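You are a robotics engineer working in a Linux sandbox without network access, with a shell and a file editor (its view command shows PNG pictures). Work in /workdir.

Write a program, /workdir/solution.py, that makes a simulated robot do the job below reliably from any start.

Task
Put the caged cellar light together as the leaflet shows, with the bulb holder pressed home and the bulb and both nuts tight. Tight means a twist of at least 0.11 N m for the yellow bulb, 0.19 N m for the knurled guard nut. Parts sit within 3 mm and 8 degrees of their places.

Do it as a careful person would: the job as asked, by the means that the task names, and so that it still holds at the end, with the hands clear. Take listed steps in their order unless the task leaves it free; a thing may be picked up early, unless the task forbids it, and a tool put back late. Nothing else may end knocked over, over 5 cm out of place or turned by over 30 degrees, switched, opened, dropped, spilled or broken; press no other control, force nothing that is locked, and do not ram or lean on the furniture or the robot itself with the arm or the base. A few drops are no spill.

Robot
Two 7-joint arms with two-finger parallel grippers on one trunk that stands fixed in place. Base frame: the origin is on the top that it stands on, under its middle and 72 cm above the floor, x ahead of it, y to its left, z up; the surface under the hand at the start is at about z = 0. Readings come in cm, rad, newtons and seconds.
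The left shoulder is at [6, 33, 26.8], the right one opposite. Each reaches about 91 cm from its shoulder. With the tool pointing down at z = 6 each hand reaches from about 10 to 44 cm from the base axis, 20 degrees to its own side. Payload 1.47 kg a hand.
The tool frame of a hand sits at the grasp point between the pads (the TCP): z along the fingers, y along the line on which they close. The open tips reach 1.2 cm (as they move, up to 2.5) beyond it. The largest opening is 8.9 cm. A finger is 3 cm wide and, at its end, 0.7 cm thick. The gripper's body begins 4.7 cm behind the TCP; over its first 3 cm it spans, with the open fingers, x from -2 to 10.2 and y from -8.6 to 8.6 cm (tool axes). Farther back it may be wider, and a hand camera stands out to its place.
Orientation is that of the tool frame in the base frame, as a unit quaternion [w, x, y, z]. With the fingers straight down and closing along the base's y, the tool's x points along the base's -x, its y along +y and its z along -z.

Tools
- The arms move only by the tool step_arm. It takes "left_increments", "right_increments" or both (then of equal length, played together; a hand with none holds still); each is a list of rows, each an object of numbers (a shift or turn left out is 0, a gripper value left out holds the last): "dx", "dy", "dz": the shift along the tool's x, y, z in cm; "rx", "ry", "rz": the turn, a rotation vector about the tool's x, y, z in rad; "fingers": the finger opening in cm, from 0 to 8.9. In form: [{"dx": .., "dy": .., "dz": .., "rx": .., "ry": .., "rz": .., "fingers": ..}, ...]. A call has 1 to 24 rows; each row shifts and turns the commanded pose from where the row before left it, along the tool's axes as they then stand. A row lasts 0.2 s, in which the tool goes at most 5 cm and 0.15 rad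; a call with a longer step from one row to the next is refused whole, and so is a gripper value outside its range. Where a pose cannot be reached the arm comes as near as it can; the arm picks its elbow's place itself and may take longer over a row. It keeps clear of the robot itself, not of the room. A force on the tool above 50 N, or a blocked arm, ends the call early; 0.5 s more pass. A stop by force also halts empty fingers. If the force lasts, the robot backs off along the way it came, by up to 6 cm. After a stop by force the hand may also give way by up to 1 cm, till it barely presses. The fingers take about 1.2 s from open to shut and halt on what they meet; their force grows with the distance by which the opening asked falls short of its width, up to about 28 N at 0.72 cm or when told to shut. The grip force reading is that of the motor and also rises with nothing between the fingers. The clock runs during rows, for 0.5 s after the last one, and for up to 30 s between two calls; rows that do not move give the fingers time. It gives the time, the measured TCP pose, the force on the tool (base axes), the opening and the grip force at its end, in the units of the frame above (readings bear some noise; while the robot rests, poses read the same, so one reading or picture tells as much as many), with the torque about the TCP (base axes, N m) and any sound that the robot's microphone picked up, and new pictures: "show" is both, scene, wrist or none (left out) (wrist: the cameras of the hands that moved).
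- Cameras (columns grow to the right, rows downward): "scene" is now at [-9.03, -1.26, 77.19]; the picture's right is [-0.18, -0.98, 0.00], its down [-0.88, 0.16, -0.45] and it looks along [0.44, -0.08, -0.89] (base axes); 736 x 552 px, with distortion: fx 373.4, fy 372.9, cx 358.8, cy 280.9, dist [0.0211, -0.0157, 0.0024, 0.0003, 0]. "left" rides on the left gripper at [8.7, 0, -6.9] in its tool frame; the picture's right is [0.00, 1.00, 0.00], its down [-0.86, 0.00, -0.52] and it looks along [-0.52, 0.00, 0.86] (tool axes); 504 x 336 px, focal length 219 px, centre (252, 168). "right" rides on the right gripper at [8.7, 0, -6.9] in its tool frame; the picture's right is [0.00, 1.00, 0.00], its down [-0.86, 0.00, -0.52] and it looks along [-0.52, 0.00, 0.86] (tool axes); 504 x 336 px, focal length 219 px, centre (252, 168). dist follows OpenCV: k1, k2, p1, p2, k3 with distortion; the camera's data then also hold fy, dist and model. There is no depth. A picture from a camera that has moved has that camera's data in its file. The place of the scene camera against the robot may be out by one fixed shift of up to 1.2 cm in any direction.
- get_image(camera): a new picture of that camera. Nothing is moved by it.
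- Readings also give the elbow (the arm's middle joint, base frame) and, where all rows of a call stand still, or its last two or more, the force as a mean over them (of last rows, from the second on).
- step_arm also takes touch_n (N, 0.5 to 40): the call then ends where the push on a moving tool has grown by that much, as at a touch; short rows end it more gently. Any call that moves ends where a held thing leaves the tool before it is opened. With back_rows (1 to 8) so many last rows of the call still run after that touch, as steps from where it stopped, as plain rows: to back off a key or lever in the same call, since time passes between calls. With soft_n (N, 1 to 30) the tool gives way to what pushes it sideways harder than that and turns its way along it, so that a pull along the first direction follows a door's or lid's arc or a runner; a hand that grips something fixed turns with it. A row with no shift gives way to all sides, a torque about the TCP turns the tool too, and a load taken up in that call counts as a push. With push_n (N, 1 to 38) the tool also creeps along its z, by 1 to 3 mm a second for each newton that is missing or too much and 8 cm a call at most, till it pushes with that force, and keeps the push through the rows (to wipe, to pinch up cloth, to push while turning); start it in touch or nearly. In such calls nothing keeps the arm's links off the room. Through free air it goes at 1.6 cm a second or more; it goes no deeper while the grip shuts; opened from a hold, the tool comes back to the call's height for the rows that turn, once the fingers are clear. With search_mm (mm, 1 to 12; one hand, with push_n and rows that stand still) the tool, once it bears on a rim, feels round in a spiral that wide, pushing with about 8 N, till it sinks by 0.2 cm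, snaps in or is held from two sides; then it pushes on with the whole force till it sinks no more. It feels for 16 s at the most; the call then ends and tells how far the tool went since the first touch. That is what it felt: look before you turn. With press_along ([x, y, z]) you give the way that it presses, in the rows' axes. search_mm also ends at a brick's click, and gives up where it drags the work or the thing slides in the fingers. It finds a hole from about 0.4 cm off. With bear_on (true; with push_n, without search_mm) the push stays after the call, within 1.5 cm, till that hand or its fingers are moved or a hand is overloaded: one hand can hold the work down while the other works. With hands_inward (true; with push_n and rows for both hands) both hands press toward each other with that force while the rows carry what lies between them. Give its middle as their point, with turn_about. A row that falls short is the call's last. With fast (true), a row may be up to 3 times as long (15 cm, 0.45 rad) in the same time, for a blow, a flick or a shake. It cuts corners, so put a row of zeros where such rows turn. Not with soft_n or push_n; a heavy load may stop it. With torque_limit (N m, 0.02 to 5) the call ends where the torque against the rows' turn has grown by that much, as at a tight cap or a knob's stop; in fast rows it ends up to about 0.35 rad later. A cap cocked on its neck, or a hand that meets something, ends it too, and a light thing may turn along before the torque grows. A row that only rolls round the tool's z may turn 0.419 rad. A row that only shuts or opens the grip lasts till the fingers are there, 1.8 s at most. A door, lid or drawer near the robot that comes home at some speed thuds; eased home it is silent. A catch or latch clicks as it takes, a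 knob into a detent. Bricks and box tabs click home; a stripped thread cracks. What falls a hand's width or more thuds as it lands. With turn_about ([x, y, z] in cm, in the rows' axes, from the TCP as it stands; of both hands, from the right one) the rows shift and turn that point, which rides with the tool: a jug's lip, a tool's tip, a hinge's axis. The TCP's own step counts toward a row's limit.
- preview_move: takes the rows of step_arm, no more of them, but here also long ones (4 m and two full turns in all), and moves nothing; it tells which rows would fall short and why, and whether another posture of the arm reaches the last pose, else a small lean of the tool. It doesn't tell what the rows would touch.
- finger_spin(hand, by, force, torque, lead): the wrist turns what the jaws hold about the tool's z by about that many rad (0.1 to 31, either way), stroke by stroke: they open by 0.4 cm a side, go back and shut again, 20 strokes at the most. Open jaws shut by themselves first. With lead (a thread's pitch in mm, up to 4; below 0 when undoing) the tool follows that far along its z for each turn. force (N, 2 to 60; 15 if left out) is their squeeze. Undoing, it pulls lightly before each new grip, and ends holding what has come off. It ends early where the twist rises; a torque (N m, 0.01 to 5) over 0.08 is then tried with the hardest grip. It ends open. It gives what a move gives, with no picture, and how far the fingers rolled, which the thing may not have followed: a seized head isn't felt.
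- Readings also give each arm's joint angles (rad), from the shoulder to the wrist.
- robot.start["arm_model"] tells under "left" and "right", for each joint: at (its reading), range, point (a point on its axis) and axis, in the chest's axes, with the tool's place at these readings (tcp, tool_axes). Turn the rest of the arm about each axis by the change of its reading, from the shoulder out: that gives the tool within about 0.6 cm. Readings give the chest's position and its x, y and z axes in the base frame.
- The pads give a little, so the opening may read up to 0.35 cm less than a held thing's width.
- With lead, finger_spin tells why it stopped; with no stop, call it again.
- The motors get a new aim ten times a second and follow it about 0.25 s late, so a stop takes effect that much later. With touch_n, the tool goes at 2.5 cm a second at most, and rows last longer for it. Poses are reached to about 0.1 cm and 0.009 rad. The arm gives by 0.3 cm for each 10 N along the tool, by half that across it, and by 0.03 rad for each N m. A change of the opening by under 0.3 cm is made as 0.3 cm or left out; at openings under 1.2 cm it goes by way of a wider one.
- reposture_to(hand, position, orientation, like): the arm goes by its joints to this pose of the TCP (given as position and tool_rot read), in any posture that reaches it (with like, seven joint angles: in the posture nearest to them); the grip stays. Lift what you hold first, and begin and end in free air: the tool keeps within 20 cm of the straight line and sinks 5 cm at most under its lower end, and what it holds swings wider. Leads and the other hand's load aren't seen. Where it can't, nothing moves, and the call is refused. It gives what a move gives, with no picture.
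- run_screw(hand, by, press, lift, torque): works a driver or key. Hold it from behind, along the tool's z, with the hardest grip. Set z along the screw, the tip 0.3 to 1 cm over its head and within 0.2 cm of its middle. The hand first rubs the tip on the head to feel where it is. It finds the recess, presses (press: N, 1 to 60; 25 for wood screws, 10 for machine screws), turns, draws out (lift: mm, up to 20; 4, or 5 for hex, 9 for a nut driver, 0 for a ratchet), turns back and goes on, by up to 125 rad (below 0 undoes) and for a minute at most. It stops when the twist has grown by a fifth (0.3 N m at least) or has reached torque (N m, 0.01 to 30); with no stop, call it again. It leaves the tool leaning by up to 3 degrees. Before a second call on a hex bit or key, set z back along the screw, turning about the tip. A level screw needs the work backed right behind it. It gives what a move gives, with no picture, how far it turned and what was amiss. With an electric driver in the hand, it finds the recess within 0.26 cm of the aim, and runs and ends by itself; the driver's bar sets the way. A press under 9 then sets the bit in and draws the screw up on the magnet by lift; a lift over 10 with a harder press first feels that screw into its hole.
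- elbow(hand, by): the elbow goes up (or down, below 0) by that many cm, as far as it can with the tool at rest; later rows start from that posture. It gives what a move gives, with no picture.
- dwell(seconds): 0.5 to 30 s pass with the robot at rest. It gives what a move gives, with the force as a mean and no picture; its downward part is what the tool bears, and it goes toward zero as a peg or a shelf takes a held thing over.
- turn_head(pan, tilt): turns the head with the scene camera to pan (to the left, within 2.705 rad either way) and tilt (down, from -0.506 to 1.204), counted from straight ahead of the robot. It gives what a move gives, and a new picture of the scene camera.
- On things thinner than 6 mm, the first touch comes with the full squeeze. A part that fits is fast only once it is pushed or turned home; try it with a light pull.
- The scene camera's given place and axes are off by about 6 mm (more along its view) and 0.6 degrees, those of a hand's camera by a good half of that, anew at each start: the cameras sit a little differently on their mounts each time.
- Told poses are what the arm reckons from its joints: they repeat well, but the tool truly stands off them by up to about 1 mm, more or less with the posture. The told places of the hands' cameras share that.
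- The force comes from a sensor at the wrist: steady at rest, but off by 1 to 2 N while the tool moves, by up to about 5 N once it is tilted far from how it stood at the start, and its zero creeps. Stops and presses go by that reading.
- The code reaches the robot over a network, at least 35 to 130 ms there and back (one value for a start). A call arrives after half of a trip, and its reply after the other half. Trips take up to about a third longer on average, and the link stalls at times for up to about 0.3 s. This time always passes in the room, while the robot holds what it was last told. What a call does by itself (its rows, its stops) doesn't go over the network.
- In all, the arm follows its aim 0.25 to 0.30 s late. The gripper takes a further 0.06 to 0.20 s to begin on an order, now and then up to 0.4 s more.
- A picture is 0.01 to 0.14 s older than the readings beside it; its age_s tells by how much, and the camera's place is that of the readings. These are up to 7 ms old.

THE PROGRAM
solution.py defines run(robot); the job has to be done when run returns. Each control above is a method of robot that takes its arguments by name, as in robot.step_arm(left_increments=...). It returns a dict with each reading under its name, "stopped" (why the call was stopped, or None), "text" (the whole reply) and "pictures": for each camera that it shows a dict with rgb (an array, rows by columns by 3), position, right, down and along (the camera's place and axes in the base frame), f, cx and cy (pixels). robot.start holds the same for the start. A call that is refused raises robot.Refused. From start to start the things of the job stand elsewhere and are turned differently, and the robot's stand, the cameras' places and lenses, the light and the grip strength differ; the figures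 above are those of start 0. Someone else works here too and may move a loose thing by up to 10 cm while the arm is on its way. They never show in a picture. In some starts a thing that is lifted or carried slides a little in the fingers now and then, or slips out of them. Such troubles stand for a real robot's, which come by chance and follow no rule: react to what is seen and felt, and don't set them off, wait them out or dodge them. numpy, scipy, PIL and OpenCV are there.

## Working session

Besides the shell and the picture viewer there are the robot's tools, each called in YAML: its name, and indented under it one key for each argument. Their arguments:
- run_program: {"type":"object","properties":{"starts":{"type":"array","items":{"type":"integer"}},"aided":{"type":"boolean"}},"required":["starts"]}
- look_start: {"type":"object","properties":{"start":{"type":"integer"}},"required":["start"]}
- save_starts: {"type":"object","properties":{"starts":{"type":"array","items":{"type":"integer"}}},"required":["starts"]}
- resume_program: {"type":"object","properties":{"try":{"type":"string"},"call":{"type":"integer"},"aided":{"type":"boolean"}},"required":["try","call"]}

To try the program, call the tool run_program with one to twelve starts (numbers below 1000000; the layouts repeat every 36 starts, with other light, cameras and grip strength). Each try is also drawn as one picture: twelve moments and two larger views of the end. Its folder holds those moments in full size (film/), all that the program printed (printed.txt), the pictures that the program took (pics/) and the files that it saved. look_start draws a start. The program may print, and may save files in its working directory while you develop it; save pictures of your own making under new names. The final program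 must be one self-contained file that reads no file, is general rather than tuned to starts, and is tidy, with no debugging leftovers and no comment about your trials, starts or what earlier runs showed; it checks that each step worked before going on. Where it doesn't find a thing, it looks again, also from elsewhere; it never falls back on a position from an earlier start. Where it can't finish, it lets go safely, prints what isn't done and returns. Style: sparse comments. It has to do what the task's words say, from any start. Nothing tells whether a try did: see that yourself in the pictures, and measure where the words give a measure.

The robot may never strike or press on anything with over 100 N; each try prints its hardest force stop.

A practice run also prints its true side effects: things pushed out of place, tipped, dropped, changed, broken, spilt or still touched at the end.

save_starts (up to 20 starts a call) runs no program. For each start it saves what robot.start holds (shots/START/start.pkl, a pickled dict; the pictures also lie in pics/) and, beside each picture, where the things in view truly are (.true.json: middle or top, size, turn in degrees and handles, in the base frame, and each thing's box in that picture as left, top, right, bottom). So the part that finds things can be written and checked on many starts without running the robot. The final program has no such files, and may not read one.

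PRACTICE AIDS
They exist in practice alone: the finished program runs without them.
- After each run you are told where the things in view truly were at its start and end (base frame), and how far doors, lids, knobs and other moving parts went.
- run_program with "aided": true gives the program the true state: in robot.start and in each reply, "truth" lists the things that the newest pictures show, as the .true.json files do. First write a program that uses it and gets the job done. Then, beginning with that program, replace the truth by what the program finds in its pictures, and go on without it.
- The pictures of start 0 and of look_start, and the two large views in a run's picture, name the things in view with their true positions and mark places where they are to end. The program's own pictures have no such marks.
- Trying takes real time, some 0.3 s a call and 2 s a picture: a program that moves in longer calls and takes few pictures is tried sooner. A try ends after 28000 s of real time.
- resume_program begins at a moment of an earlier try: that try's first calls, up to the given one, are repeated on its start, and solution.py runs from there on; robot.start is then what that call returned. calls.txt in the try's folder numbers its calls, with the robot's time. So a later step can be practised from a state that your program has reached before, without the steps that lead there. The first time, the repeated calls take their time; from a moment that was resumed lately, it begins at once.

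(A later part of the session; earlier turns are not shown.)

```bash
cd /workdir; cat src/e_arm.py
```

```text
from d_vision import *  # build: drop

DOWN = np.diag([-1.0, 1.0, -1.0])
CAMERA = pose((8.7, 0, -6.9), np.array([[0, 1, 0], [-0.856, 0, -0.517], [-0.517, 0, 0.856]]).T)
GIVE = np.array([0.015, 0.015, 0.03])
ROW = 'dx', 'dy', 'dz', 'rx', 'ry', 'rz'
# Parked, an arm leans away from the work and turns the bulge of its shoulder away from it.
PARKED = np.array([-2.2, 0.25, 1.55, 1.58, -0.25, 1.55, 0])
# Spheres round the wrist and the hand, in the tool frame.
HAND_BALLS = np.array([(9.3, 0, -8.3), (0, 3.5, -5), (0, -3.5, -5), (0, 0, -0.5)]), np.array([3.2, 4, 4, 3.5])


class Trouble(Exception):
    """A step did not go as planned."""


class Refusal(Trouble):
    """The robot would not make a move."""


class Cramped(Trouble):
    """There is no grasp for a part as it lies."""


def spare_room(points, needs, obstacles, enough=2.0):
    """For each set of points, the least distance to an obstacle beyond what the points need."""
    spare, within = np.full(len(points), enough), enough + np.max(needs)
    columns = np.ascontiguousarray(points.transpose(0, 2, 1))
    low, high = columns.min(2) - within, columns.max(2) + within
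    for thing in obstacles:
        box = apply(thing.T, thing.shape.corners)
        near = ((box.min(0) < high) & (box.max(0) > low)).all(1)
        if near.any():
            spare[near] = np.minimum(spare[near], (thing.distance(points[near], within) - needs).min(1))
    return spare


def carried(tools, points):
    return points @ tools[:, :3, :3].transpose(0, 2, 1) + tools[:, None, :3, 3]


def hand_room(tools, width, obstacles, load=None):
    """Spare room of the hand, and of the points that it carries, at each tool pose."""
    _, points, needs = hand(width)
    if load is not None:
        points, needs = np.r_[points, load], np.r_[needs, np.zeros(len(load))]
    spare = spare_room(carried(tools, points[::7]), needs[::7], obstacles)
    free = spare > -0.5
    if free.any():
        spare[free] = spare_room(carried(tools[free], points), needs, obstacles)
    return spare


def steps(start, goal, stride):
    count = int(max(norm(goal[:3, 3] - start[:3, 3]) / stride, norm(turn_between(start, goal)) / 0.1)) + 1
    return [between(start, goal, (k + 1) / count) for k in range(count)]


def ranked(postures, costs):
    """The postures that are of use and differ from each other, the best first."""
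    kept = []
    for k in np.argsort(costs):
        if np.isfinite(costs[k]) and all(np.abs(postures[k] - q).max() > 0.5 for q in kept):
            kept.append(postures[k])
    return kept


class Arm:
    """One arm: where it is, where it may go, and the calls that take it there."""

    def __init__(self, rig, side):
        self.rig, self.side = rig, side
        start = rig.robot.start
        chest = pose(start['chest position'], np.transpose(start['chest axes']))
        self.linkage = Linkage(start['arm_model'][side], chest)
        self.mount, self.caution, self.shunned = Mount(), 0.0, []
        self.held, self.grip, self.span = None, None, 0.0
        self.aimed, self.idle_force, self.planned_from = self.pose, np.zeros(3), self.joints

    def read(self, name):
        return np.array(self.rig.state[f'{self.side}_{name}'])

    @property
    def other(self):
        return next(arm for arm in self.rig.arms if arm is not self)

    @property
    def pose(self):
        return pose(self.read('position'), Rotation.from_quat(np.roll(self.read('tool_rot'), -1)).as_matrix())

    @property
    def joints(self):
        return self.read('joint angles')

    @property
    def width(self):
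        return float(self.read('width'))

    @property
    def push(self):
        return self.read('ft_force') - self.idle_force

    def twist(self, point):
        """The torque on the hand about the upright line through the point."""
        return (self.read('wrist_torque') + np.cross(self.pose[:3, 3] - point, self.push) / 100)[2]

    @property
    def load(self):
        return apply(self.grip, self.held.shape.skin) if self.held else None

    def hold(self, part, grip):
        """Notes that the fingers have shut on the part; they centre it and square it to the grip that was meant."""
        self.held, self.span = part, self.width
        self.grip = shifted(grip, (local(self.pose, part.middle) - apply(grip, part.shape.middle)) * (1, 0, 1))
        part.T = self.pose @ self.grip

    def lose(self):
        part, self.held = self.held, None
        part.T, part.left_at = None, part.middle
        raise Trouble(f'the {part.name} has left the hand')

    def body(self, q=None):
        """The hand and the links as obstacles, now or in posture q."""
        balls, tools = self.linkage.balls(self.joints if q is None else q)
        return [Thing(hand(self.width)[0], self.pose if q is None else tools[0]),
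                Thing(Shape([Balls(balls[0], Linkage.RADII + self.other.caution)]), np.eye(4))]

    def obstacles(self, alone=False):
        """What this arm has to keep clear of; `alone` takes the other arm as parked."""
        things = [t for t in self.rig.things if t.T is not None and t is not self.held]
        return things + self.other.body(PARKED if alone else None)

    def tool_room(self, tools, obstacles):
        """Spare room of the hand and of its load, which keeps farther off the robot than off other things."""
        room = hand_room(tools, self.width, obstacles, self.load)
        if not self.held:
            return room
        robot = [self.rig.mast, *(arm.linkage.column for arm in self.rig.arms)]
        return np.minimum(room, spare_room(carried(tools, self.load[::3]), 2.2 + self.caution, robot))

    def links_room(self, q, obstacles):
        """Spare room of the links against the obstacles, and of the wrist and the hand against the robot."""
        balls, tools = self.linkage.balls(q)
        outer = np.concatenate([balls[:, 7:], carried(tools, HAND_BALLS[0])], 1)
        radii = np.r_[Linkage.RADII[7:], HAND_BALLS[1]]
        gaps = np.linalg.norm(outer[:, 3:, None] - balls[:, None, :8], axis=-1) - radii[3:, None] - Linkage.RADII[:8]
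        links = [t for t in obstacles if isinstance(t.shape.bodies[0], Balls)]
        own = [gaps.min((1, 2)), spare_room(outer, radii, [arm.linkage.column for arm in self.rig.arms], 4.0)]
        if self.caution:
            own.append(spare_room(balls, Linkage.RADII, [self.rig.mast], 4.0))
        return np.minimum.reduce([spare_room(balls, Linkage.RADII, obstacles, 4.0), np.min(own, 0) - 0.5 * self.caution,
                                  spare_room(outer[:, -4:], radii[-4:], links, 4.0)])

    def postures(self, paths, obstacles, seeds=4, hints=()):
        """For each path of tool poses, some first postures and the cost of following it from them."""
        count = len(paths)
        starts = np.hstack([self.linkage.seeds(paths[:, 0], seeds), np.tile([self.joints, *hints], (count, 1, 1))])
        paths = np.repeat(paths, starts.shape[1], 0)
        q, cost = starts.reshape(-1, 7), np.zeros(len(paths))
        live, first = np.arange(len(paths)), np.zeros((len(paths), 7))
        for k in range(paths.shape[1]):
            reached, fine = self.linkage.solve(paths[live, k], q)
            if k:
                fine &= np.abs(reached - q).max(1) < 1.3
            else:
                first = reached
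            room = self.links_room(reached, obstacles)
            fine &= room > 0.3
            closeness = 0.15 * (4 - room) + 1.3 * np.maximum(2.2 - room, 0)
            cost[live] = np.maximum(cost[live], self.linkage.strain(reached) + closeness)
            cost[live[~fine]] = np.inf
            live, q = live[fine], reached[fine]
            if not len(live):
                break
        across = np.maximum(-paths[:, 0, 1, 3] * np.sign(self.linkage.shoulder[1]), 0)
        cost += 0.04 * np.abs(first - self.joints).sum(1) + 0.025 * across + self.rig.whims(len(cost))
        cost += sum(2.0 * (np.abs(first - q).max(1) < 0.4) for q in self.shunned)
        return first.reshape(count, -1, 7), cost.reshape(count, -1)

    def efforts(self, paths, obstacles):
        self.planned_from = self.joints
        return self.postures(paths, obstacles)[1].min(1)

    def postures_for(self, path, obstacles):
        q, cost = self.postures(np.array([path]), obstacles, 12, [self.planned_from])
        return ranked(q[0], cost[0])

    def can_follow(self, path):
        """Whether the hand can go through these poses from the posture that it is in."""
        q, fine = self.linkage.solve(np.array(path), np.tile(self.joints, (len(path), 1)))
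        room = np.minimum(self.links_room(q, self.obstacles()), hand_room(np.array(path), self.width, self.obstacles()))
        return fine.all() and room.min() > -0.1

    def passable(self, a, b, obstacles):
        q = np.linspace(a, b, int(np.abs(b - a).max() / 0.05) + 2)
        room = self.links_room(q, obstacles)
        if room.min() < min(0.5, room[0]) - 0.2:
            return False
        tools = self.linkage.chain(q)[2]
        if self.held:
            toward_edge = -local(self.rig.board.T, tools[:, :3, 3])[:, 1]
            if toward_edge.max() > max(toward_edge[0], toward_edge[-1], 28) + 2:
                return False
        room = self.tool_room(tools, obstacles)
        gone = np.r_[0, np.cumsum(np.linalg.norm(np.diff(tools[:, :3, 3], axis=0), axis=1))]
        needed = np.minimum(np.minimum(room[0] + 0.15 * gone, room[-1] + 0.15 * (gone[-1] - gone)), 1.9) - 0.2
        return bool((room >= needed).all())

    def raised(self, q, by):
        return self.linkage.solve(shifted(self.linkage.chain(q)[2][0], by * Z), q)[0][0]

    def aloft(self, q, obstacles, canopy):
        """A posture above the canopy to which there is a free way from q, straight up or aslant."""
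        tool = self.linkage.chain(q)[2][0]
        for ways in [Z], circle(0.35, 1, count=8)[0], circle(0.8, 1, count=8)[0], circle(1.5, 1, count=8)[0]:
            reached, found = np.tile(q, (len(ways), 1)), {}
            for by in np.arange(0, 30, 2.5):
                reached, fine = self.linkage.solve(np.array([shifted(tool, by * way) for way in ways]), reached)
                balls, tools = self.linkage.balls(reached)
                room = np.minimum(self.tool_room(tools, [canopy]), spare_room(balls, Linkage.RADII, [canopy]))
                free = fine & (room > 1.5)
                if free.any():
                    free[free] = self.tool_room(tools[free], obstacles) > 0.2
                found = {k: reached[k] for k in np.flatnonzero(free)} | found
                if len(found) >= fine.sum():
                    break
            for end in sorted(found.values(), key=lambda end: -self.links_room(end, obstacles)[0]):
                if self.passable(q, end, obstacles):
                    return end

    def detour(self, start, end, obstacles):
        """Postures from start to end, found in a web of chance ones whose links are checked as they are needed."""
        chance = self.rig.chance
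        nodes = start + chance.uniform(-0.2, 1.2, (500, 1)).clip(0, 1) * (end - start)
        nodes += chance.normal(0, chance.uniform(0.05, 0.7, (500, 1)), (500, 7))
        nodes = nodes.clip(*0.93 * self.linkage.range.T)
        tools = self.linkage.chain(nodes)[2]
        inside = (tools[:, 0, 3] > 0) & (tools[:, 2, 3] < 60)
        if self.held:
            inside &= np.abs(local(self.rig.board.T, tools[:, :3, 3])[:, 1]) < 30
        nodes = nodes[inside & (self.links_room(nodes, obstacles) > 1.5) & (self.tool_room(tools, obstacles) > 1.9)]
        nodes = np.r_[[start, end], nodes]
        free = functools.cache(lambda a, b: self.passable(nodes[a], nodes[b], obstacles))
        costs = np.linalg.norm((nodes[:, None] - nodes) * (1, 1.5, 1, 1.2, 0.6, 0.6, 0.3), axis=2) ** 1.7
        for _ in range(200):
            onward, path = dijkstra(costs, indices=1, return_predecessors=True)[1], [0]
            while path[-1] > 1 or len(path) == 1:
                path.append(onward[path[-1]])
            if path[-1] < 0:
                return
            blocked = [(a, b) for a, b in zip(path, path[1:]) if not free(a, b)]
            for a, b in blocked:
                costs[a, b] = costs[b, a] = 0
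            if not blocked:
                stops = [0]
                while stops[-1] != 1:
                    stops.append(next(b for b in reversed(path) if free(stops[-1], b)))
                return list(nodes[stops])

    def route(self, goal, canopies):
        """Postures that lead to the goal without meeting anything: over the first canopy, and down from any."""
        obstacles = self.obstacles()
        start = self.aloft(self.joints, obstacles, canopies[0]) if canopies else self.joints
        ends = [self.aloft(goal, obstacles, canopy) for canopy in canopies] or [goal]
        ends, obstacles = [end for end in ends if end is not None], obstacles + canopies[:1]
        if start is None or not ends:
            return
        for by, end in itertools.product((0, 3, 6, 14), ends):
            stops = [start, self.raised((start + end) / 2, by), end] if by else [start, end]
            if all(self.passable(a, b, obstacles) for a, b in zip(stops, stops[1:])):
                return [*stops, goal]
        stops = len(canopies) < 2 and self.detour(start, ends[0], obstacles)
        return stops and [*stops, goal]

    def take_care(self):
        """Keeps farther off the robot's body from now on, which the robot has found the arm too near."""
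        self.caution = min(self.caution + 1.2, 3.0)

    def call(self, control, goal, **arguments):
        """Works a control that is to end at the goal, and keeps track of the pose that the arm is told to hold."""
        try:
            self.rig.state = getattr(self.rig.robot, control)(**arguments)
        except self.rig.robot.Refused as refusal:
            raise Refusal(f'{control} was refused: {refusal}')
        if 'out of reach' in self.rig.state['text']:
            self.take_care()
        now, way = self.pose, goal[:3, 3] - self.aimed[:3, 3]
        likely = shifted(now, -now[:3, :3] @ (GIVE * (self.push @ now[:3, :3])))
        if self.rig.state['stopped'] and norm(way) > 0.01:
            goal = between(self.aimed, goal, (now[:3, 3] - self.aimed[:3, 3]) @ way / norm(way) ** 2)
        lost = norm(goal[:3, 3] - likely[:3, 3]) > 0.18 or norm(turn_between(goal, now)) > 0.025
        self.aimed = goal if not lost else likely if norm(self.push) > 3 else now
        if self.held:
            self.held.T = now @ self.grip
            if self.width < 0.55 * self.span or 'left the tool' in (self.rig.state['stopped'] or ''):
                self.lose()
        return self.rig.state['stopped']

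    def swing_to(self, q, depth=0):
        tools = self.linkage.chain(np.linspace(self.joints, q, 13))[2]
        points = tools[:, :3, 3]
        bulge = np.linalg.norm(points - np.linspace(points[0], points[-1], 13), axis=1).max()
        if depth < 3 and (bulge > 14 or points[:, 2].min() < min(points[0, 2], points[-1, 2]) - 3):
            self.swing_to((self.joints + q) / 2, depth + 1)
            return self.swing_to(q, depth + 1)
        quaternion = np.roll(Rotation.from_matrix(tools[-1, :3, :3]).as_quat(), 1)
        try:
            stopped = self.call('reposture_to', tools[-1], hand=self.side, position=points[-1].tolist(),
                                orientation=quaternion.tolist(), like=q.tolist())
        except Refusal:
            if 'fall short' in self.rig.robot.preview_move(**self.rows(tools[1:]))['text']:
                self.take_care()
                raise
            stopped = self.follow([step for a, b in zip(tools, tools[1:]) for step in steps(a, b, 2.0)], touch_n=15)
        if stopped:
            raise Trouble(f'the {self.side} arm was stopped: {stopped}')
        self.idle_force = self.read('ft_force')

    def back_out(self):
        """Leaves a tight place in a straight line, the way that keeps most room."""
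        back, obstacles = -self.aimed[:3, 2], self.obstacles()
        ways = [Z, back, unit(Z + back), *unit(circle(1, 1.5, count=8)[0])]
        paths = np.array([[shifted(self.aimed, by * way) for by in np.arange(0.5, 8.1, 0.5)] for way in ways])
        room = np.array([hand_room(path, self.width, obstacles, self.load) for path in paths])
        q, fine = self.linkage.solve(paths[:, -1], np.tile(self.joints, (len(ways), 1)))
        merit = 3 * np.minimum(room.min(1), 0.3) + np.minimum(room[:, -1], self.links_room(q, obstacles))
        self.follow(paths[(merit + np.array(ways)[:, 2] - 9 * ~fine).argmax()], touch_n=8)

    def go(self, goals):
        """Goes to the first of the postures to which there is a free way, over the loose things if there is one."""
        high = self.rig.canopy
        ways = [(goal, canopies) for canopies in ([high], []) for goal in goals[:3]]
        for way in [(goals[0], [self.rig.low_canopy(), high]), *ways] if self.held else ways:
            route = self.route(*way)
            if route:
                for last, stop in zip([self.joints, *route], route):
                    if np.abs(stop - last).max() > 0.01:
                        self.swing_to(stop)
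                return True

    def travel(self, goals):
        for attempt in range(3 * bool(goals)):
            if attempt:
                self.back_out()
            if self.go(goals):
                return
        self.shunned += goals[:3]
        raise Trouble(f'the {self.side} arm finds no free way')

    @property
    def parking(self):
        return [np.r_[PARKED[:6], self.joints[6].clip(-2.6, 2.6)]]

    def park(self):
        """Takes the arm out of the way if it can; where the other one blocks it, that goes first."""
        with contextlib.suppress(Trouble):
            if np.abs(self.joints - PARKED)[:6].max() > 0.25 and not self.go(self.parking):
                if not self.other.held:
                    self.other.go(self.other.parking)
                self.travel([*self.parking, PARKED])

    def step_aside(self):
        """Draws the hand up and toward its own side, so that what it holds stays over the table."""
        aside = shifted(self.pose, (3, 18 * np.sign(self.linkage.shoulder[1]), 8))
        self.travel(self.postures_for([aside], self.obstacles()))

    def rows(self, path):
        stops = [self.aimed, *path]
        rows = [np.r_[local(a, b[:3, 3]), turn_between(a, b) @ a[:3, :3]].round(6) for a, b in zip(stops, stops[1:])]
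        return {f'{self.side}_increments': [dict(zip(ROW, row.tolist())) for row in rows]}

    def follow(self, path, **options):
        """Takes the tool through the poses, one to a row; tells why it was stopped, if it was."""
        for k in range(0, len(path), 24):
            stopped = self.call('step_arm', path[k:k + 24][-1], **self.rows(path[k:k + 24]), **options)
            if stopped:
                return stopped

    def move(self, goal, stride=2.0, **options):
        return self.follow(steps(self.aimed, goal, stride), **options)

    def lift(self, by, stride=1.0, **options):
        return self.move(shifted(self.aimed, by * Z), stride, **options)

    def press(self, force, **options):
        self.follow([self.aimed] * 6, push_n=force, press_along=(-self.aimed[2, :3]).tolist(), **options)

    def unload(self):
        """Takes back the give of the arm after it has pushed."""
        for _ in range(2):
            if norm(self.push) > 3:
                self.move(pose(self.pose[:3, 3], self.aimed[:3, :3]), 0.3)

    def open_aloft(self, width):
        if abs(self.width - width) > 0.3:
            q = self.aloft(self.joints, self.obstacles(), self.rig.canopy)
            if q is not None and np.abs(q - self.joints).max() > 0.01:
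                self.swing_to(q)
            self.fingers(width)

    def fingers(self, width):
        self.call('step_arm', self.aimed, **{f'{self.side}_increments': [{'fingers': float(np.clip(width, 0, OPEN))}]})
        return self.width

    def view(self, reply):
        return View(reply['pictures'][self.side], self.mount, self.pose, self.width, self.other.body())

    def picture(self):
        return self.view(self.rig.robot.get_image(camera=self.side))

    def viewpoints(self, points, distance, elevation, bearing=None, keep_off=()):
        """The postures with the best free view of the points from near the wished place."""
        target, obstacles = np.mean(points, 0), self.obstacles() + list(keep_off)
        wishes = np.array([*itertools.product((0, 4, 9), (0, -12, 12, -24, 24), range(0, 360, 20), range(0, 360, 90))])
        wishes = wishes[np.abs(wishes[:, 1] + elevation - 52) < 38]
        cost = 0.08 * wishes[:, 0] + 0.03 * np.abs(wishes[:, 1]) + 0.1 * (wishes[:, 3] > 0)
        if bearing is None:
            cost += 0.002 * np.abs(wrapped(wishes[:, 2] - heading(self.linkage.shoulder - target), 360))
        else:
            cost += 0.012 * np.abs(wrapped(wishes[:, 2:3] - bearing, 360)).min(1)
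        found, totals = [], []
        for batch in np.array_split(np.argsort(cost), len(cost) // 60):
            if cost[batch[0]] > min(totals, default=np.inf) - 0.5:
                break
            farther, higher, around, roll = wishes[batch].T
            facing = Rotation.from_euler('ZYZ', np.c_[around, -90 - elevation - higher, roll - 90], True).as_matrix()
            cameras = poses(target - (distance + farther)[:, None] * facing[..., 2], facing @ turn(X, -8))
            tools = cameras @ inverse(CAMERA)
            free = hand_room(tools, self.width, obstacles) > 1.9
            if not free.any():
                continue
            q, effort = self.postures(tools[free, None], obstacles)
            hidden = [np.mean(np.any([t.hides(points, eye) for t in obstacles if t.shape.opaque], 0)) if fine else 1
                      for eye, fine in zip(cameras[free, :3, 3], np.isfinite(effort).any(1))]
            found += list(q[np.arange(len(q)), effort.argmin(1)])
            totals += list(cost[batch][free] + effort.min(1) + 4 * np.array(hidden))
        return ranked(found, totals)
```

```bash
cd /workdir; ls runs/060_start149 | head -20; ls runs/060_start149/film; cat runs/060_start149/printed.txt | tail; grep -nE "^SEAT|snap|^SNAP" runs/060_start149/log.txt | cut -c1-260
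```

```text
calls.txt
dump_plan_117.pkl
dump_plan_275.pkl
dump_plan_28.pkl
dump_plan_329.pkl
dump_plan_380.pkl
dump_plan_423.pkl
dump_plan_598.pkl
dump_plan_74.pkl
dump_route_222.pkl
film
film.png
log.txt
o001_loc_bulb_holder.jpg
o002_sight_bulb_holder.jpg
o003_sight_bulb_holder.jpg
o004_seat_bulb_holder.jpg
o005_loc_collar.jpg
o006_sight_collar.jpg
o007_sight_collar.jpg
00_0s.png
01_33s.png
02_113s.png
03_162s.png
04_256s.png
05_362s.png
06_560s.png
07_780s.png
08_981s.png
09_1152s.png
10_1421s.png
11_1590s.png
calls 867 cpu 200 troubles 3
31:SNAP explored call 19
61:  #52 t116 step_a r 6 {'push_n': 30, 'press_along': [-0.01, 0.0, 1.0]} [ 31.49 -10.84   8.79] F [-7.9 -7.4 28.7] Tz 0.020 w 3.52  heard: snap
68:SEAT bulb holder [0.03 0.06 0.1 ] tilt 0.8 yaw -0.8 like 0.51 2 True base [ 31.31 -11.01   0.02] -0.8 o004
71:SNAP bulb holder call 62
109:SEAT collar [-0.1   0.   -0.07] tilt 0.3 yaw -1.0 like 0.39 2 True base [ 31.28 -11.21   0.02] -1.0 o008
112:SNAP collar call 106
153:SEAT bulb [-0.06 -0.02  0.09] tilt 1.4 yaw -0.9 like 0.53 2 True base [ 31.23 -11.25   0.02] -0.9 o012
194:SEAT bulb [ 0.06 -0.04 -0.48] tilt 3.8 yaw -2.3 like 0.53 2 True base [ 31.52 -11.45   0.02] -2.3 o013
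195:SNAP bulb call 191
265:SEAT gasket [ 0.11 -0.12 -0.23] tilt 1.4 yaw -1.7 like 0.46 2 True base [ 31.5  -11.28   0.02] -1.7 o021
267:SNAP gasket call 265
297:SEAT globe [-0.2   0.23 -0.26] tilt 3.1 yaw -1.7 like 0.17 2 False base [ 31.73 -11.33   0.02] -1.7 o023
363:SEAT globe [0.09 0.07 0.07] tilt 0.5 yaw -1.6 like 0.39 2 True base [ 31.58 -11.29   0.02] -1.6 o029
366:SNAP globe call 372
400:SEAT guard [ 0.07 -0.09  0.06] tilt 0.3 yaw -2.0 like 0.45 2 True base [ 31.5  -11.59   0.02] -1.6 o034
402:SNAP guard call 412
447:SEAT left nut [-0.01  0.02 -0.04] tilt 1.8 yaw 0.9 like 0.40 2 True base [ 31.41 -11.31   0.02] 0.9 o038
577:SEAT left nut [ 0.1  -0.01 -0.54] tilt 1.7 yaw 0.2 like 0.52 2 True base [ 31.46 -11.42   0.02] 0.2 o039
578:SNAP left nut call 589
616:SEAT right nut [ 0.11 -0.11  0.03] tilt 0.4 yaw 0.1 like 0.46 2 True base [ 31.4  -11.28   0.02] 0.1 o043
808:SEAT right nut [ 0.05 -0.03 -0.62] tilt 3.2 yaw -3.2 like 0.49 2 True base [ 31.61 -11.52   0.02] -3.2 o044
809:SNAP right nut call 820
855:SEAT left nut [-0.   -0.02 -0.58] tilt 1.5 yaw -2.7 like 0.53 2 True base [ 31.77 -11.54   0.02] -2.7 o045
856:SNAP left nut call 865
```

```bash
cd /workdir; grep -nE "TROUBLE|^LOCATED|^PLAN|^SEAT|^NUDGE|^search|STOP" runs/060_start131/log.txt | cut -c1-220 | sed -n 1,80p
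```

```text
14:search bulb holder (26, 37) [ 36.17 -26.05   3.26] tilt 0.4 yaw 0.1 0.58
15:search collar (26, 37) [ 36.84 -41.36   0.89] tilt 26.8 yaw -80.1 0.52
16:search bulb (26, 37) [ 15.89 -15.87   1.24] tilt 81.1 yaw -150.5 0.53
17:search gasket (26, 37) [26.05 13.8   2.02] tilt 0.4 yaw 0.0 0.60
18:search globe (26, 37) [ 6.94 -0.07  3.74] tilt 97.3 yaw -154.5 0.31
19:search guard (26, 37) [35.86  8.98  1.32] tilt 0.3 yaw -0.0 0.41
20:search left nut (26, 37) [ 41.95 -12.68   0.26] tilt 23.0 yaw 1.7 0.56
21:search right nut (26, 37) [ 43.56 -25.74   0.02] tilt 0.5 yaw 0.0 0.54
39:search bulb holder 2 [ 36.16 -25.95   3.24] tilt 0.8 yaw 0.1 0.57
40:LOCATED bulb holder [ 36.16 -25.97   3.2 ] tilt 0.0 yaw 0.1 like 0.56 o001 cpu 43
41:PLAN bulb holder right cost 0.5 gap 0.0 tilts 0 0 final cpu 43
62:  #54 t117 step_a r 5 {'touch_n': 6} [ 31.16 -11.01   9.7 ] F [ 0.3 -0.1 -3.7] Tz -0.010 w 3.51 STOP stopped in row 5 (right hand): touch
70:SEAT bulb holder [0.02 0.03 0.12] tilt 1.3 yaw -0.0 like 0.53 2 True base [ 31.26 -11.09   0.02] -0.1 o005
81:search collar 2 [ 36.84 -41.34   1.09] tilt 27.8 yaw -119.7 0.50
82:LOCATED collar [ 36.84 -41.35   1.08] tilt 27.2 yaw -119.6 like 0.50 o006 cpu 50
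83:PLAN collar right cost 1.4 gap 0.0 tilts 27 0 final cpu 52
103:  #98 t179 step_a r 5 {'touch_n': 6} [ 31.42 -11.02   9.33] F [-0.2  0.   0.7] Tz -0.020 w 4.66 STOP stopped in row 5 (right hand): touch
108:SEAT collar [0.1  0.   0.14] tilt 0.7 yaw -0.3 like 0.42 2 True base [ 31.27 -11.03   0.02] -0.3 o009
120:search bulb 2 [ 15.73 -15.8    1.12] tilt 82.3 yaw -150.1 0.51
121:LOCATED bulb [ 15.74 -15.8    1.12] tilt 82.3 yaw -150.1 like 0.51 o010 cpu 59
122:PLAN bulb left cost 4.0 gap 0.0 tilts 17 17 hold 0 rest [ 14.62 -19.7    1.2 ] tilt 82.0 yaw 90.0 cpu 66
154:search bulb 2 [ 14.17 -19.89   1.08] tilt 82.5 yaw 90.0 0.51
155:LOCATED bulb [ 14.17 -19.89   1.05] tilt 82.2 yaw 89.8 like 0.51 o011 cpu 71
156:PLAN bulb right cost 3.9 gap 0.0 tilts 21 61 final cpu 74
177:  #176 t315 step_a r 6 {'touch_n': 6} [ 32.3  -11.96  13.34] F [0.6 0.1 1.1] Tz 0.010 w 4.07 STOP stopped in row 6 (right hand): touch
182:SEAT bulb [-0.07  0.11  0.12] tilt 1.8 yaw -0.6 like 0.50 2 True base [ 31.38 -11.03   0.02] -0.6 o014
207:  #206 t388 step_a r 16 {'torque_limit': 0.06} [ 31.44 -11.01  13.66] F [0.  0.  0.4] Tz -0.060 w 4.11 STOP stopped in row 6 (right hand): the torque grew by the amount asked
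223:SEAT bulb [ 0.06  0.04 -0.46] tilt 3.1 yaw -1.1 like 0.55 2 True base [ 31.27 -11.04   0.02] -1.1 o015
233:search gasket 2 [26.14 13.67  2.06] tilt 0.1 yaw 0.0 0.64
234:LOCATED gasket [26.12 13.65  2.  ] tilt 0.0 yaw 0.0 like 0.63 o016 cpu 83
286:SEAT gasket [-0.08  0.06 -0.11] tilt 1.0 yaw -1.2 like 0.48 2 True base [ 31.18 -11.04   0.02] -1.2 o025
297:search globe 2 [7.07 0.13 3.39] tilt 91.8 yaw -140.8 0.25
310:search globe (28, 39) [21.29  1.58  4.1 ] tilt 90.5 yaw 1.4 0.23
329:search globe (30, 41) [ 7.81 -0.36  3.06] tilt 87.8 yaw 18.6 0.29
344:search globe 2 [ 7.94 -0.08  3.28] tilt 88.1 yaw 16.1 0.34
345:LOCATED globe [ 8.01 -0.07  3.25] tilt 87.2 yaw 13.8 like 0.34 o026 cpu 131
346:PLAN globe left cost 3.0 gap 0.0 tilts 33 54 final cpu 138
356:TROUBLE the fingers did not close on the globe
364:search globe 2 [7.55 0.16 3.09] tilt 86.9 yaw 13.3 0.34
365:LOCATED globe [7.36 0.12 3.08] tilt 86.9 yaw 13.5 like 0.35 o027 cpu 144
366:PLAN globe left cost 3.0 gap 0.0 tilts 42 45 final cpu 151
376:TROUBLE the fingers did not close on the globe
383:search globe 2 [7.2  0.14 2.99] tilt 87.4 yaw 13.3 0.35
384:LOCATED globe [7.14 0.13 2.96] tilt 87.0 yaw 13.5 like 0.34 o028 cpu 156
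385:PLAN globe right cost 3.2 gap 0.0 tilts 42 45 final cpu 162
398:TROUBLE the fingers did not close on the globe
408:search globe 2 [7.14 0.08 3.05] tilt 86.9 yaw 14.1 0.35
409:LOCATED globe [7.16 0.09 3.03] tilt 86.8 yaw 14.0 like 0.35 o029 cpu 168
410:PLAN globe left cost 3.3 gap 0.0 tilts 26 61 final cpu 177
425:  #439 t840 step_a l 5 {'touch_n': 6} [ 30.27 -11.13  22.97] F [1.1 0.4 0.5] Tz -0.040 w 5.88 STOP stopped in row 5 (left hand): touch
426:  #440 t841 step_a l 12 {'touch_n': 6} [ 30.27 -11.11  22.97] F [0.4 0.6 0.7] Tz -0.100 w 5.88 STOP stopped in row 2 (left hand): touch
427:  #441 t843 step_a l 24 {'touch_n': 6} [ 30.26 -11.1   22.97] F [0.4 0.3 1.2] Tz -0.040 w 5.88 STOP stopped in row 3 (left hand): touch
431:  #445 t863 step_a l 24 {'touch_n': 6} [ 30.57 -11.1   22.95] F [1.4 0.6 0.6] Tz -0.060 w 5.88 STOP stopped in row 3 (left hand): touch
438:TROUBLE the globe has turned too far in the hand
457:search globe 2 None 0.00
469:search globe (28, 39) [7.99 0.12 3.1 ] tilt 87.3 yaw 12.2 0.30
483:search globe 2 [7.68 0.03 3.08] tilt 86.7 yaw 12.3 0.35
484:LOCATED globe [7.62 0.01 3.07] tilt 86.7 yaw 12.0 like 0.36 o034 cpu 204
485:PLAN globe left cost 3.6 gap 0.0 tilts 44 45 final cpu 213
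495:TROUBLE the fingers did not close on the globe
503:search globe 2 None 0.00
514:search globe (28, 39) [17.83  2.28  4.27] tilt 97.8 yaw 1.7 0.28
528:search globe 2 [17.8   2.12  4.11] tilt 98.1 yaw 1.7 0.35
529:LOCATED globe [17.68  2.13  4.03] tilt 95.9 yaw -6.8 like 0.36 o035 cpu 238
530:PLAN globe right cost 4.9 gap 0.0 tilts 16 15 hold 0 rest [13.08 19.99  3.52] tilt 93.7 yaw 90.0 cpu 248
545:  #570 t1136 step_a r 20 {'touch_n': 5} [13.35 14.98  4.72] F [-0.1 -0.9 -0.5] Tz -0.010 w 5.96 STOP stopped in row 20 (right hand): touch
558:search globe 2 [12.89 19.49  3.63] tilt 97.3 yaw 89.9 0.43
559:LOCATED globe [12.9  19.52  3.62] tilt 97.5 yaw 91.5 like 0.42 o036 cpu 255
560:PLAN globe left cost 4.4 gap 0.0 tilts 37 61 final cpu 262
581:  #610 t1209 step_a l 6 {'touch_n': 6} [ 31.81 -10.77  10.04] F [-0.3  0.7 -0.5] Tz 0.040 w 5.88 STOP stopped in row 6 (left hand): touch
588:SEAT globe [ 0.08 -0.12  0.09] tilt 0.6 yaw -1.5 like 0.38 2 True base [ 31.23 -11.02   0.02] -1.5 o040
594:search guard 2 [35.88  8.95  1.32] tilt 0.2 yaw 0.0 0.45
595:LOCATED guard [35.91  8.93  1.1 ] tilt 0.1 yaw 0.1 like 0.48 o041 cpu 271
596:PLAN guard left cost 1.5 gap 0.0 tilts 0 0 final cpu 272
624:SEAT guard [-0.08 -0.08  0.02] tilt 0.0 yaw -1.9 like 0.42 2 True base [ 31.41 -11.09   0.02] -1.7 o046
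635:search left nut 2 [ 41.91 -12.56   0.32] tilt 24.3 yaw -58.3 0.45
636:LOCATED left nut [ 41.91 -12.57   0.32] tilt 24.4 yaw -58.3 like 0.45 o047 cpu 286
637:PLAN left nut right cost 3.2 gap 0.0 tilts 9 30 final cpu 290
665:SEAT left nut [0.01 0.15 0.24] tilt 2.4 yaw -1.2 like 0.49 2 True base [ 31.4  -11.33   0.02] -1.2 o050
774:  #811 t1601 step_a r 12 {'torque_limit': 0.1} [31.71 -3.65  8.55] F [-0.1 -0.4  0.8] Tz -0.020 w 2.33 STOP stopped in row 9 (right hand): the torque grew by the amount asked
```

```bash
cd /workdir; sed -n 346,445p runs/060_start131/log.txt | cut -c1-200; sed -n 485,530p runs/060_start131/log.txt | cut -c1-200
```

```text
PLAN globe left cost 3.0 gap 0.0 tilts 33 54 final cpu 138
  #359 t673 repost l   [19.12  6.14 20.15] F [-0.3  0.9 -1. ] Tz 0.030 w 1.18 
  #360 t675 step_a l 1  [19.1   6.16 20.14] F [-0.1  0.5 -1. ] Tz 0.010 w 7.58 
  #361 t676 repost l   [15.16  1.5  20.08] F [ 0.   0.3 -0.6] Tz 0.010 w 7.58 
  #362 t678 repost l   [15.15  1.54 10.05] F [-0.2  0.7 -0.7] Tz 0.050 w 7.58 
  #364 t680 step_a l 9 {'touch_n': 6} [15.11  1.54  5.27] F [-0.2  0.3 -0.8] Tz 0.010 w 7.58 
  #365 t682 step_a l 5 {'touch_n': 5} [15.09  1.55  4.09] F [-0.4  0.5 -1. ] Tz 0.030 w 7.58 
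  #366 t684 step_a l 1  [15.12  1.53  4.11] F [-1.   1.2  2.4] Tz 0.030 w 6.92 
  #367 t685 step_a l 1  [15.12  1.55  3.98] F [-0.3  1.  -1.1] Tz 0.050 w 7.62 
  #368 t688 step_a l 11 {'touch_n': 8} [15.21  1.57 10.05] F [-0.3  0.7 -1. ] Tz 0.040 w 7.62 
TROUBLE the fingers did not close on the globe
  #369 t690 repost l   [15.24  1.47 20.03] F [-0.5  0.1 -0.7] Tz 0.010 w 7.62 
  #370 t692 repost l   [15.7   1.96 19.73] F [-0.2  0.6 -0.9] Tz 0.000 w 7.62 
  #372 t694 repost l   [19.31  6.12 20.38] F [-0.6  0.3 -0.9] Tz 0.020 w 7.62 
  #373 t695 repost l   [19.32  6.07 17.9 ] F [ 0.1  0.6 -0.5] Tz 0.010 w 7.62 
  #375 t697 repost l   [19.37  6.08 20.43] F [-0.1  0.6 -0.7] Tz 0.010 w 7.62 
  #376 t699 repost l   [20.64 -1.5  20.39] F [-0.2  0.5 -0.7] Tz 0.020 w 7.62 
  #377 t700 repost l   [20.65 -1.51 17.82] F [-0.4  0.4 -1.2] Tz 0.000 w 7.62 
search globe 2 [7.55 0.16 3.09] tilt 86.9 yaw 13.3 0.34
LOCATED globe [7.36 0.12 3.08] tilt 86.9 yaw 13.5 like 0.35 o027 cpu 144
PLAN globe left cost 3.0 gap 0.0 tilts 42 45 final cpu 151
  #379 t710 repost l   [20.64 -1.58 20.33] F [-0.4  0.7 -0.6] Tz 0.020 w 7.62 
  #380 t712 repost l   [17.14  0.45 23.4 ] F [-0.3  0.4 -0.9] Tz 0.020 w 7.62 
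  #381 t715 repost l   [14.57  1.68 19.88] F [-0.3  0.4 -1.1] Tz 0.030 w 7.62 
  #382 t716 repost l   [14.49  1.72  9.85] F [-0.3  0.6 -1.5] Tz 0.040 w 7.62 
  #384 t719 step_a l 9 {'touch_n': 6} [14.43  1.72  5.1 ] F [-0.5  0.6 -1.3] Tz 0.050 w 7.62 
  #385 t720 step_a l 5 {'touch_n': 5} [14.53  1.72  3.82] F [-0.4  0.5 -1. ] Tz 0.040 w 7.62 
  #386 t722 step_a l 1  [14.53  1.72  3.84] F [-0.6  0.3 -1. ] Tz 0.050 w 6.81 
  #387 t723 step_a l 1  [14.52  1.72  3.83] F [-0.2  0.5 -1.1] Tz 0.040 w 7.62 
  #388 t726 step_a l 11 {'touch_n': 8} [14.56  1.72  9.92] F [-0.2  0.4 -1.4] Tz 0.020 w 7.62 
TROUBLE the fingers did not close on the globe
  #389 t729 repost l   [14.66  1.71 19.88] F [-0.2  0.8 -1.4] Tz 0.070 w 7.62 
  #390 t731 repost l   [11.51  3.45 19.57] F [ 0.   0.9 -0.5] Tz -0.030 w 7.62 
  #392 t734 repost l   [11.39  0.34 22.01] F [-0.1  0.3 -0.7] Tz -0.020 w 7.62 
  #393 t736 repost l   [11.94 -3.22 19.03] F [-0.2  0.5 -0.4] Tz -0.020 w 7.62 
  #395 t740 repost l   [19.97  4.02 20.2 ] F [-0.4  0.1 -0.9] Tz 0.000 w 7.62 
  #396 t741 repost l   [19.97  3.99 17.69] F [-0.4  0.8 -1.6] Tz 0.040 w 7.62 
search globe 2 [7.2  0.14 2.99] tilt 87.4 yaw 13.3 0.35
LOCATED globe [7.14 0.13 2.96] tilt 87.0 yaw 13.5 like 0.34 o028 cpu 156
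PLAN globe right cost 3.2 gap 0.0 tilts 42 45 final cpu 162
  #398 t750 repost l   [20.01  3.92 20.08] F [ 0.   0.6 -1. ] Tz 0.020 w 7.62 
  #399 t753 repost l   [46.88 29.03 40.09] F [-0.1  0.4 -0.2] Tz -0.010 w 7.62 
  #400 t756 repost l   [38.36 68.98 37.57] F [ 0.   0.2 -0.5] Tz -0.010 w 7.62 
  #401 t757 step_a r 1  [ 38.39 -68.96  37.58] F [-0.3 -0.3  0.2] Tz 0.010 w 7.58 
  #402 t760 repost r   [ 46.52 -22.84  25.41] F [-0.1 -0.7  0.5] Tz -0.030 w 7.58 
  #403 t762 repost r   [14.36  1.73 19.74] F [ 0.1 -0.7  0.5] Tz -0.060 w 7.58 
  #404 t763 repost r   [14.4   1.7   9.71] F [-0.1 -0.6  0.5] Tz -0.040 w 7.58 
  #406 t766 step_a r 8 {'touch_n': 6} [14.37  1.73  5.  ] F [-0.3 -0.6  0.3] Tz -0.040 w 7.58 
  #407 t767 step_a r 5 {'touch_n': 5} [14.35  1.63  3.8 ] F [ 0.2 -0.7  0.2] Tz -0.060 w 7.58 
  #408 t769 step_a r 1  [14.34  1.65  3.78] F [-0.2 -1.   0.6] Tz -0.070 w 6.81 
  #409 t771 step_a r 1  [14.34  1.65  3.78] F [-0.6 -0.9  0.2] Tz -0.060 w 7.62 
  #410 t774 step_a r 11 {'touch_n': 8} [14.29  1.69  9.78] F [-0.2 -1.   0.5] Tz -0.090 w 7.62 
TROUBLE the fingers did not close on the globe
  #411 t775 repost r   [14.35  1.74 19.79] F [ 0.3 -0.6  0.4] Tz -0.050 w 7.62 
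  #412 t777 repost r   [ 46.39 -22.71  25.2 ] F [ 0.4 -0.2  0.4] Tz 0.010 w 7.62 
  #413 t780 repost r   [ 38.42 -68.97  37.59] F [-0.1 -0.7  0.6] Tz 0.010 w 7.62 
  #414 t784 repost l   [45.87 25.88 41.63] F [ 0.   0.3 -0.2] Tz -0.020 w 7.62 
  #415 t787 repost l   [13.85  3.42 19.43] F [ 0.3  0.8 -0.6] Tz -0.010 w 7.62 
  #417 t794 repost l   [15.86  1.77 25.7 ] F [ 0.3  0.3 -0.7] Tz -0.010 w 7.62 
  #418 t796 repost l   [11.92  2.43 19.47] F [ 0.5  0.6 -0.4] Tz -0.010 w 7.62 
  #420 t802 repost l   [20.35  1.23 20.07] F [-0.1  0.7 -1.1] Tz 0.030 w 7.62 
  #421 t802 repost l   [20.38  1.24 17.62] F [-0.3  0.4 -0.6] Tz 0.010 w 7.62 
search globe 2 [7.14 0.08 3.05] tilt 86.9 yaw 14.1 0.35
LOCATED globe [7.16 0.09 3.03] tilt 86.8 yaw 14.0 like 0.35 o029 cpu 168
PLAN globe left cost 3.3 gap 0.0 tilts 26 61 final cpu 177
  #423 t814 repost l   [20.37  1.23 20.14] F [ 0.2  0.7 -0.9] Tz 0.030 w 7.62 
  #424 t815 repost l   [14.22  1.55 19.91] F [-0.2  0.1 -0.9] Tz 0.000 w 7.62 
  #425 t816 repost l   [14.19  1.59  9.87] F [-0.2  0.6 -1. ] Tz 0.020 w 7.62 
  #427 t819 step_a l 8 {'touch_n': 6} [14.27  1.53  5.15] F [-0.4  0.5 -0.8] Tz 0.030 w 7.62 
  #428 t821 step_a l 5 {'touch_n': 5} [14.26  1.51  3.95] F [-0.3  0.2 -0.6] Tz 0.010 w 7.62 
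  #429 t823 step_a l 1  [14.25  1.53  3.96] F [-0.3  0.6 -0.5] Tz 0.030 w 5.88 
  #430 t824 step_a l 5 {'touch_n': 12} [14.27  1.63  5.9 ] F [ 0.   0.2 -2.9] Tz 0.000 w 5.88 
  #431 t826 step_a l 5  [14.23  1.59  9.95] F [-0.1  0.1 -2.9] Tz 0.000 w 5.88 
  #432 t827 repost l   [17.57  2.89 19.91] F [-0.3  0.2 -3. ] Tz 0.010 w 5.88 
  #433 t829 repost l   [27.39  2.92 21.7 ] F [ 0.   0.5 -1.7] Tz -0.040 w 5.88 
  #434 t831 repost l   [ 30.74 -11.03  24.62] F [ 1.   0.7 -1.6] Tz -0.100 w 5.88 
  #435 t835 repost r   [ 51.41 -34.35  44.6 ] F [-0.4 -0.4  0.4] Tz -0.010 w 7.62 
  #436 t838 repost r   [35.44 -3.68 24.19] F [-0.5 -0.4  0.3] Tz 0.050 w 7.62 
SIGHT globe rel [ 0.54 -0.19 13.11] tilt 1.7 yaw 0.2 grip [-5.48  0.2   4.2 ] 61.0 like [0.2  0.28] base [ 31.13 -11.1    0.02] -1.3 [0.18 0.45] o030
  #439 t840 step_a l 5 {'touch_n': 6} [ 30.27 -11.13  22.97] F [1.1 0.4 0.5] Tz -0.040 w 5.88 STOP stopped in row 5 (left hand): touch
  #440 t841 step_a l 12 {'touch_n': 6} [ 30.27 -11.11  22.97] F [0.4 0.6 0.7] Tz -0.100 w 5.88 STOP stopped in row 2 (left hand): touch
  #441 t843 step_a l 24 {'touch_n': 6} [ 30.26 -11.1   22.97] F [0.4 0.3 1.2] Tz -0.040 w 5.88 STOP stopped in row 3 (left hand): touch
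  #442 t860 step_a l 6 {'push_n': 7, 'press_along': [-0.87, 0.02, 0.49], 'search_mm': 3} [ 30.67 -11.08  22.97] F [0.  2.1 5.9] Tz -0.050 w 5.88 
  #443 t861 step_a l 1  [ 30.6  -11.09  22.95] F [1.9 1.3 3.9] Tz -0.080 w 5.88 
  #444 t862 step_a l 1  [ 30.6  -11.1   22.95] F [1.5 1.1 4.3] Tz -0.050 w 5.88 
  #445 t863 step_a l 24 {'touch_n': 6} [ 30.57 -11.1   22.95] F [1.4 0.6 0.6] Tz -0.060 w 5.88 STOP stopped in row 3 (left hand): touch
  #446 t864 step_a l 2  [ 30.57 -11.03  23.53] F [ 0.6  0.8 -1.6] Tz -0.110 w 5.88 
SIGHT globe rel [ 0.44  0.02 11.98] tilt 0.2 yaw 0.0 grip [-5.46  0.16  4.24] 61.3 like [0.12 0.27] base [ 31.12 -11.09   0.02] -1.2 [0.13 0.45] o031
  #449 t866 step_a l 1 {'touch_n': 6} [ 30.02 -11.01  23.5 ] F [ 1.   0.4 -1.6] Tz -0.070 w 5.88 
SIGHT globe rel [-0.65 -0.   11.77] tilt 6.7 yaw 1.2 grip [-5.87  0.19  3.87] 67.8 like [0.2  0.24] base [ 31.13 -11.07   0.02] -1.3 [0.16 0.46] o032
  #452 t868 step_a l 2 {'touch_n': 6} [ 29.67 -11.05  23.63] F [ 0.8  0.7 -1.4] Tz -0.100 w 5.88 
SIGHT globe rel [-1.17 -0.01 12.68] tilt 19.2 yaw 3.0 grip [-5.63  0.21  2.68] 87.2 like [0.19 0.28] base [ 31.12 -11.07   0.02] -1.3 [0.1  0.44] o033
TROUBLE the globe has turned too far in the hand
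  #455 t870 step_a l 2  [ 29.7  -11.05  24.68] F [ 1.   0.6 -1.5] Tz -0.090 w 5.88 
  #456 t872 repost r   [ 51.31 -34.5   30.81] F [-0.1 -0.2  0.2] Tz 0.010 w 7.62 
  #457 t874 repost r   [ 38.36 -68.94  37.6 ] F [ 0.  -0.7  1. ] Tz 0.010 w 7.62 
  #458 t876 repost l   [25.18  4.13 26.54] F [ 0.3  0.7 -2.1] Tz -0.030 w 5.88 
  #459 t878 repost l   [14.31  1.58 24.84] F [ 0.5  0.6 -2.7] Tz 0.020 w 5.88 
  #460 t879 repost l   [14.27  1.51  9.92] F [ 0.   0.5 -2.6] Tz 0.020 w 5.88 
  #461 t884 step_a l 20 {'touch_n': 5} [14.21  1.53  3.96] F [-0.1  0.3 -2.6] Tz 0.010 w 5.88 
PLAN globe left cost 3.6 gap 0.0 tilts 44 45 final cpu 213
  #506 t983 repost l   [20.73 -1.36 20.2 ] F [-0.5  0.9 -0.8] Tz 0.030 w 7.44 
  #507 t985 repost l   [17.63  0.37 22.78] F [-0.3  0.5 -1. ] Tz 0.020 w 7.44 
  #508 t987 repost l   [14.86  1.47 19.83] F [-0.7  0.8 -1. ] Tz 0.080 w 7.44 
  #509 t988 repost l   [14.86  1.49  9.87] F [-0.6  0.9 -1.3] Tz 0.080 w 7.44 
  #511 t991 step_a l 9 {'touch_n': 6} [14.69  1.52  5.06] F [-0.5  0.8 -1.1] Tz 0.070 w 7.44 
  #512 t993 step_a l 4 {'touch_n': 5} [14.7   1.52  3.81] F [-0.6  0.5 -1.2] Tz 0.040 w 7.44 
  #513 t995 step_a l 1  [14.66  1.52  3.83] F [-1.   0.5 -0.7] Tz 0.060 w 6.85 
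  #514 t996 step_a l 1  [14.65  1.52  3.82] F [-0.5  0.4 -1. ] Tz 0.030 w 7.55 
  #515 t999 step_a l 11 {'touch_n': 8} [14.76  1.54  9.8 ] F [-0.5  0.6 -0.8] Tz 0.050 w 7.55 
TROUBLE the fingers did not close on the globe
  #516 t1001 repost l   [14.81  1.44 19.77] F [-0.3  0.5 -0.9] Tz 0.040 w 7.55 
  #517 t1003 repost l   [12.96  0.97 21.89] F [-0.4  0.8 -0.7] Tz 0.030 w 7.55 
  #518 t1004 repost l   [11.63 -0.98 19.63] F [-0.2  0.7 -0.5] Tz -0.020 w 7.58 
  #520 t1008 repost l   [20.22 -1.45 20.2 ] F [-0.4  0.6 -0.8] Tz 0.020 w 7.55 
  #521 t1009 repost l   [20.15 -1.47 17.75] F [-0.3  1.  -1. ] Tz 0.050 w 7.55 
  #523 t1011 repost l   [20.17 -1.49 20.22] F [-0.7  0.5 -1. ] Tz 0.010 w 7.55 
  #524 t1013 repost l   [13.79 -3.32 19.03] F [-0.4  0.6 -0.7] Tz -0.010 w 7.55 
search globe 2 None 0.00
  #526 t1020 repost l   [30.43  5.22 24.64] F [-0.2  0.9 -0.6] Tz -0.010 w 7.55 
  #528 t1026 repost l   [19.98  5.85 24.62] F [ 0.2  0.7 -0.8] Tz 0.000 w 7.55 
  #530 t1032 repost l   [ 22.81 -11.08  24.92] F [ 0.5  0.7 -0.3] Tz -0.040 w 7.55 
  #532 t1039 repost l   [30.23 -6.11 26.09] F [ 0.1  0.9 -0.8] Tz -0.010 w 7.55 
  #534 t1042 repost l   [53.32 26.62 34.3 ] F [ 0.3  0.8 -0.7] Tz 0.000 w 7.55 
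  #535 t1044 repost l   [38.35 69.01 37.55] F [ 0.1  1.5 -0.3] Tz -0.010 w 7.58 
  #536 t1048 repost r   [ 33.63 -45.46  22.27] F [-0.2 -0.9  0.3] Tz 0.000 w 7.62 
  #538 t1051 repost r   [ 30.96 -36.38  22.49] F [-0.2 -0.9  0.4] Tz -0.050 w 7.62 
  #540 t1056 repost r   [ 32.55 -19.18  24.88] F [-0.3 -0.6  0.6] Tz 0.000 w 7.62 
  #542 t1059 repost r   [ 34.12 -11.01  22.67] F [-0.5 -0.7  0. ] Tz 0.010 w 7.62 
search globe (28, 39) [17.83  2.28  4.27] tilt 97.8 yaw 1.7 0.28
FOUND 
    globe [17.83  2.28  4.27] tilt 97.8 yaw 1.7 
    guard [35.86  8.98  1.32] tilt 0.3 yaw -0.0 
    left nut [ 41.95 -12.68   0.26] tilt 23.0 yaw 1.7 
    right nut [ 43.56 -25.74   0.02] tilt 0.5 yaw 0.0 cpu 232
  #544 t1069 repost r   [ 38.44 -68.94  37.58] F [ 0.  -0.7  0.7] Tz 0.030 w 7.62 
  #545 t1073 repost l   [45.65 20.76 39.14] F [ 0.   0.8 -0.6] Tz 0.000 w 7.55 
  #546 t1076 repost l   [11.87  1.01 19.9 ] F [ 0.1  1.  -0.5] Tz -0.020 w 7.55 
  #548 t1084 repost l   [17.15  0.9  22.08] F [ 0.2  0.7 -0.7] Tz -0.010 w 7.55 
  #549 t1085 repost l   [11.58  2.92 19.74] F [-0.1  0.7 -0.8] Tz -0.010 w 7.55 
  #551 t1088 repost l   [17.86  5.65 21.47] F [-0.3  0.7 -1.1] Tz 0.040 w 7.55 
  #552 t1090 repost l   [27.49  1.84 21.54] F [-0.2  0.7 -0.9] Tz 0.070 w 7.55 
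  #553 t1091 repost l   [27.45  1.89 16.61] F [-0.5  0.6 -1.2] Tz 0.060 w 7.55 
search globe 2 [17.8   2.12  4.11] tilt 98.1 yaw 1.7 0.35
LOCATED globe [17.68  2.13  4.03] tilt 95.9 yaw -6.8 like 0.36 o035 cpu 238
PLAN globe right cost 4.9 gap 0.0 tilts 16 15 hold 0 rest [13.08 19.99  3.52] tilt 93.7 yaw 90.0 cpu 248
```

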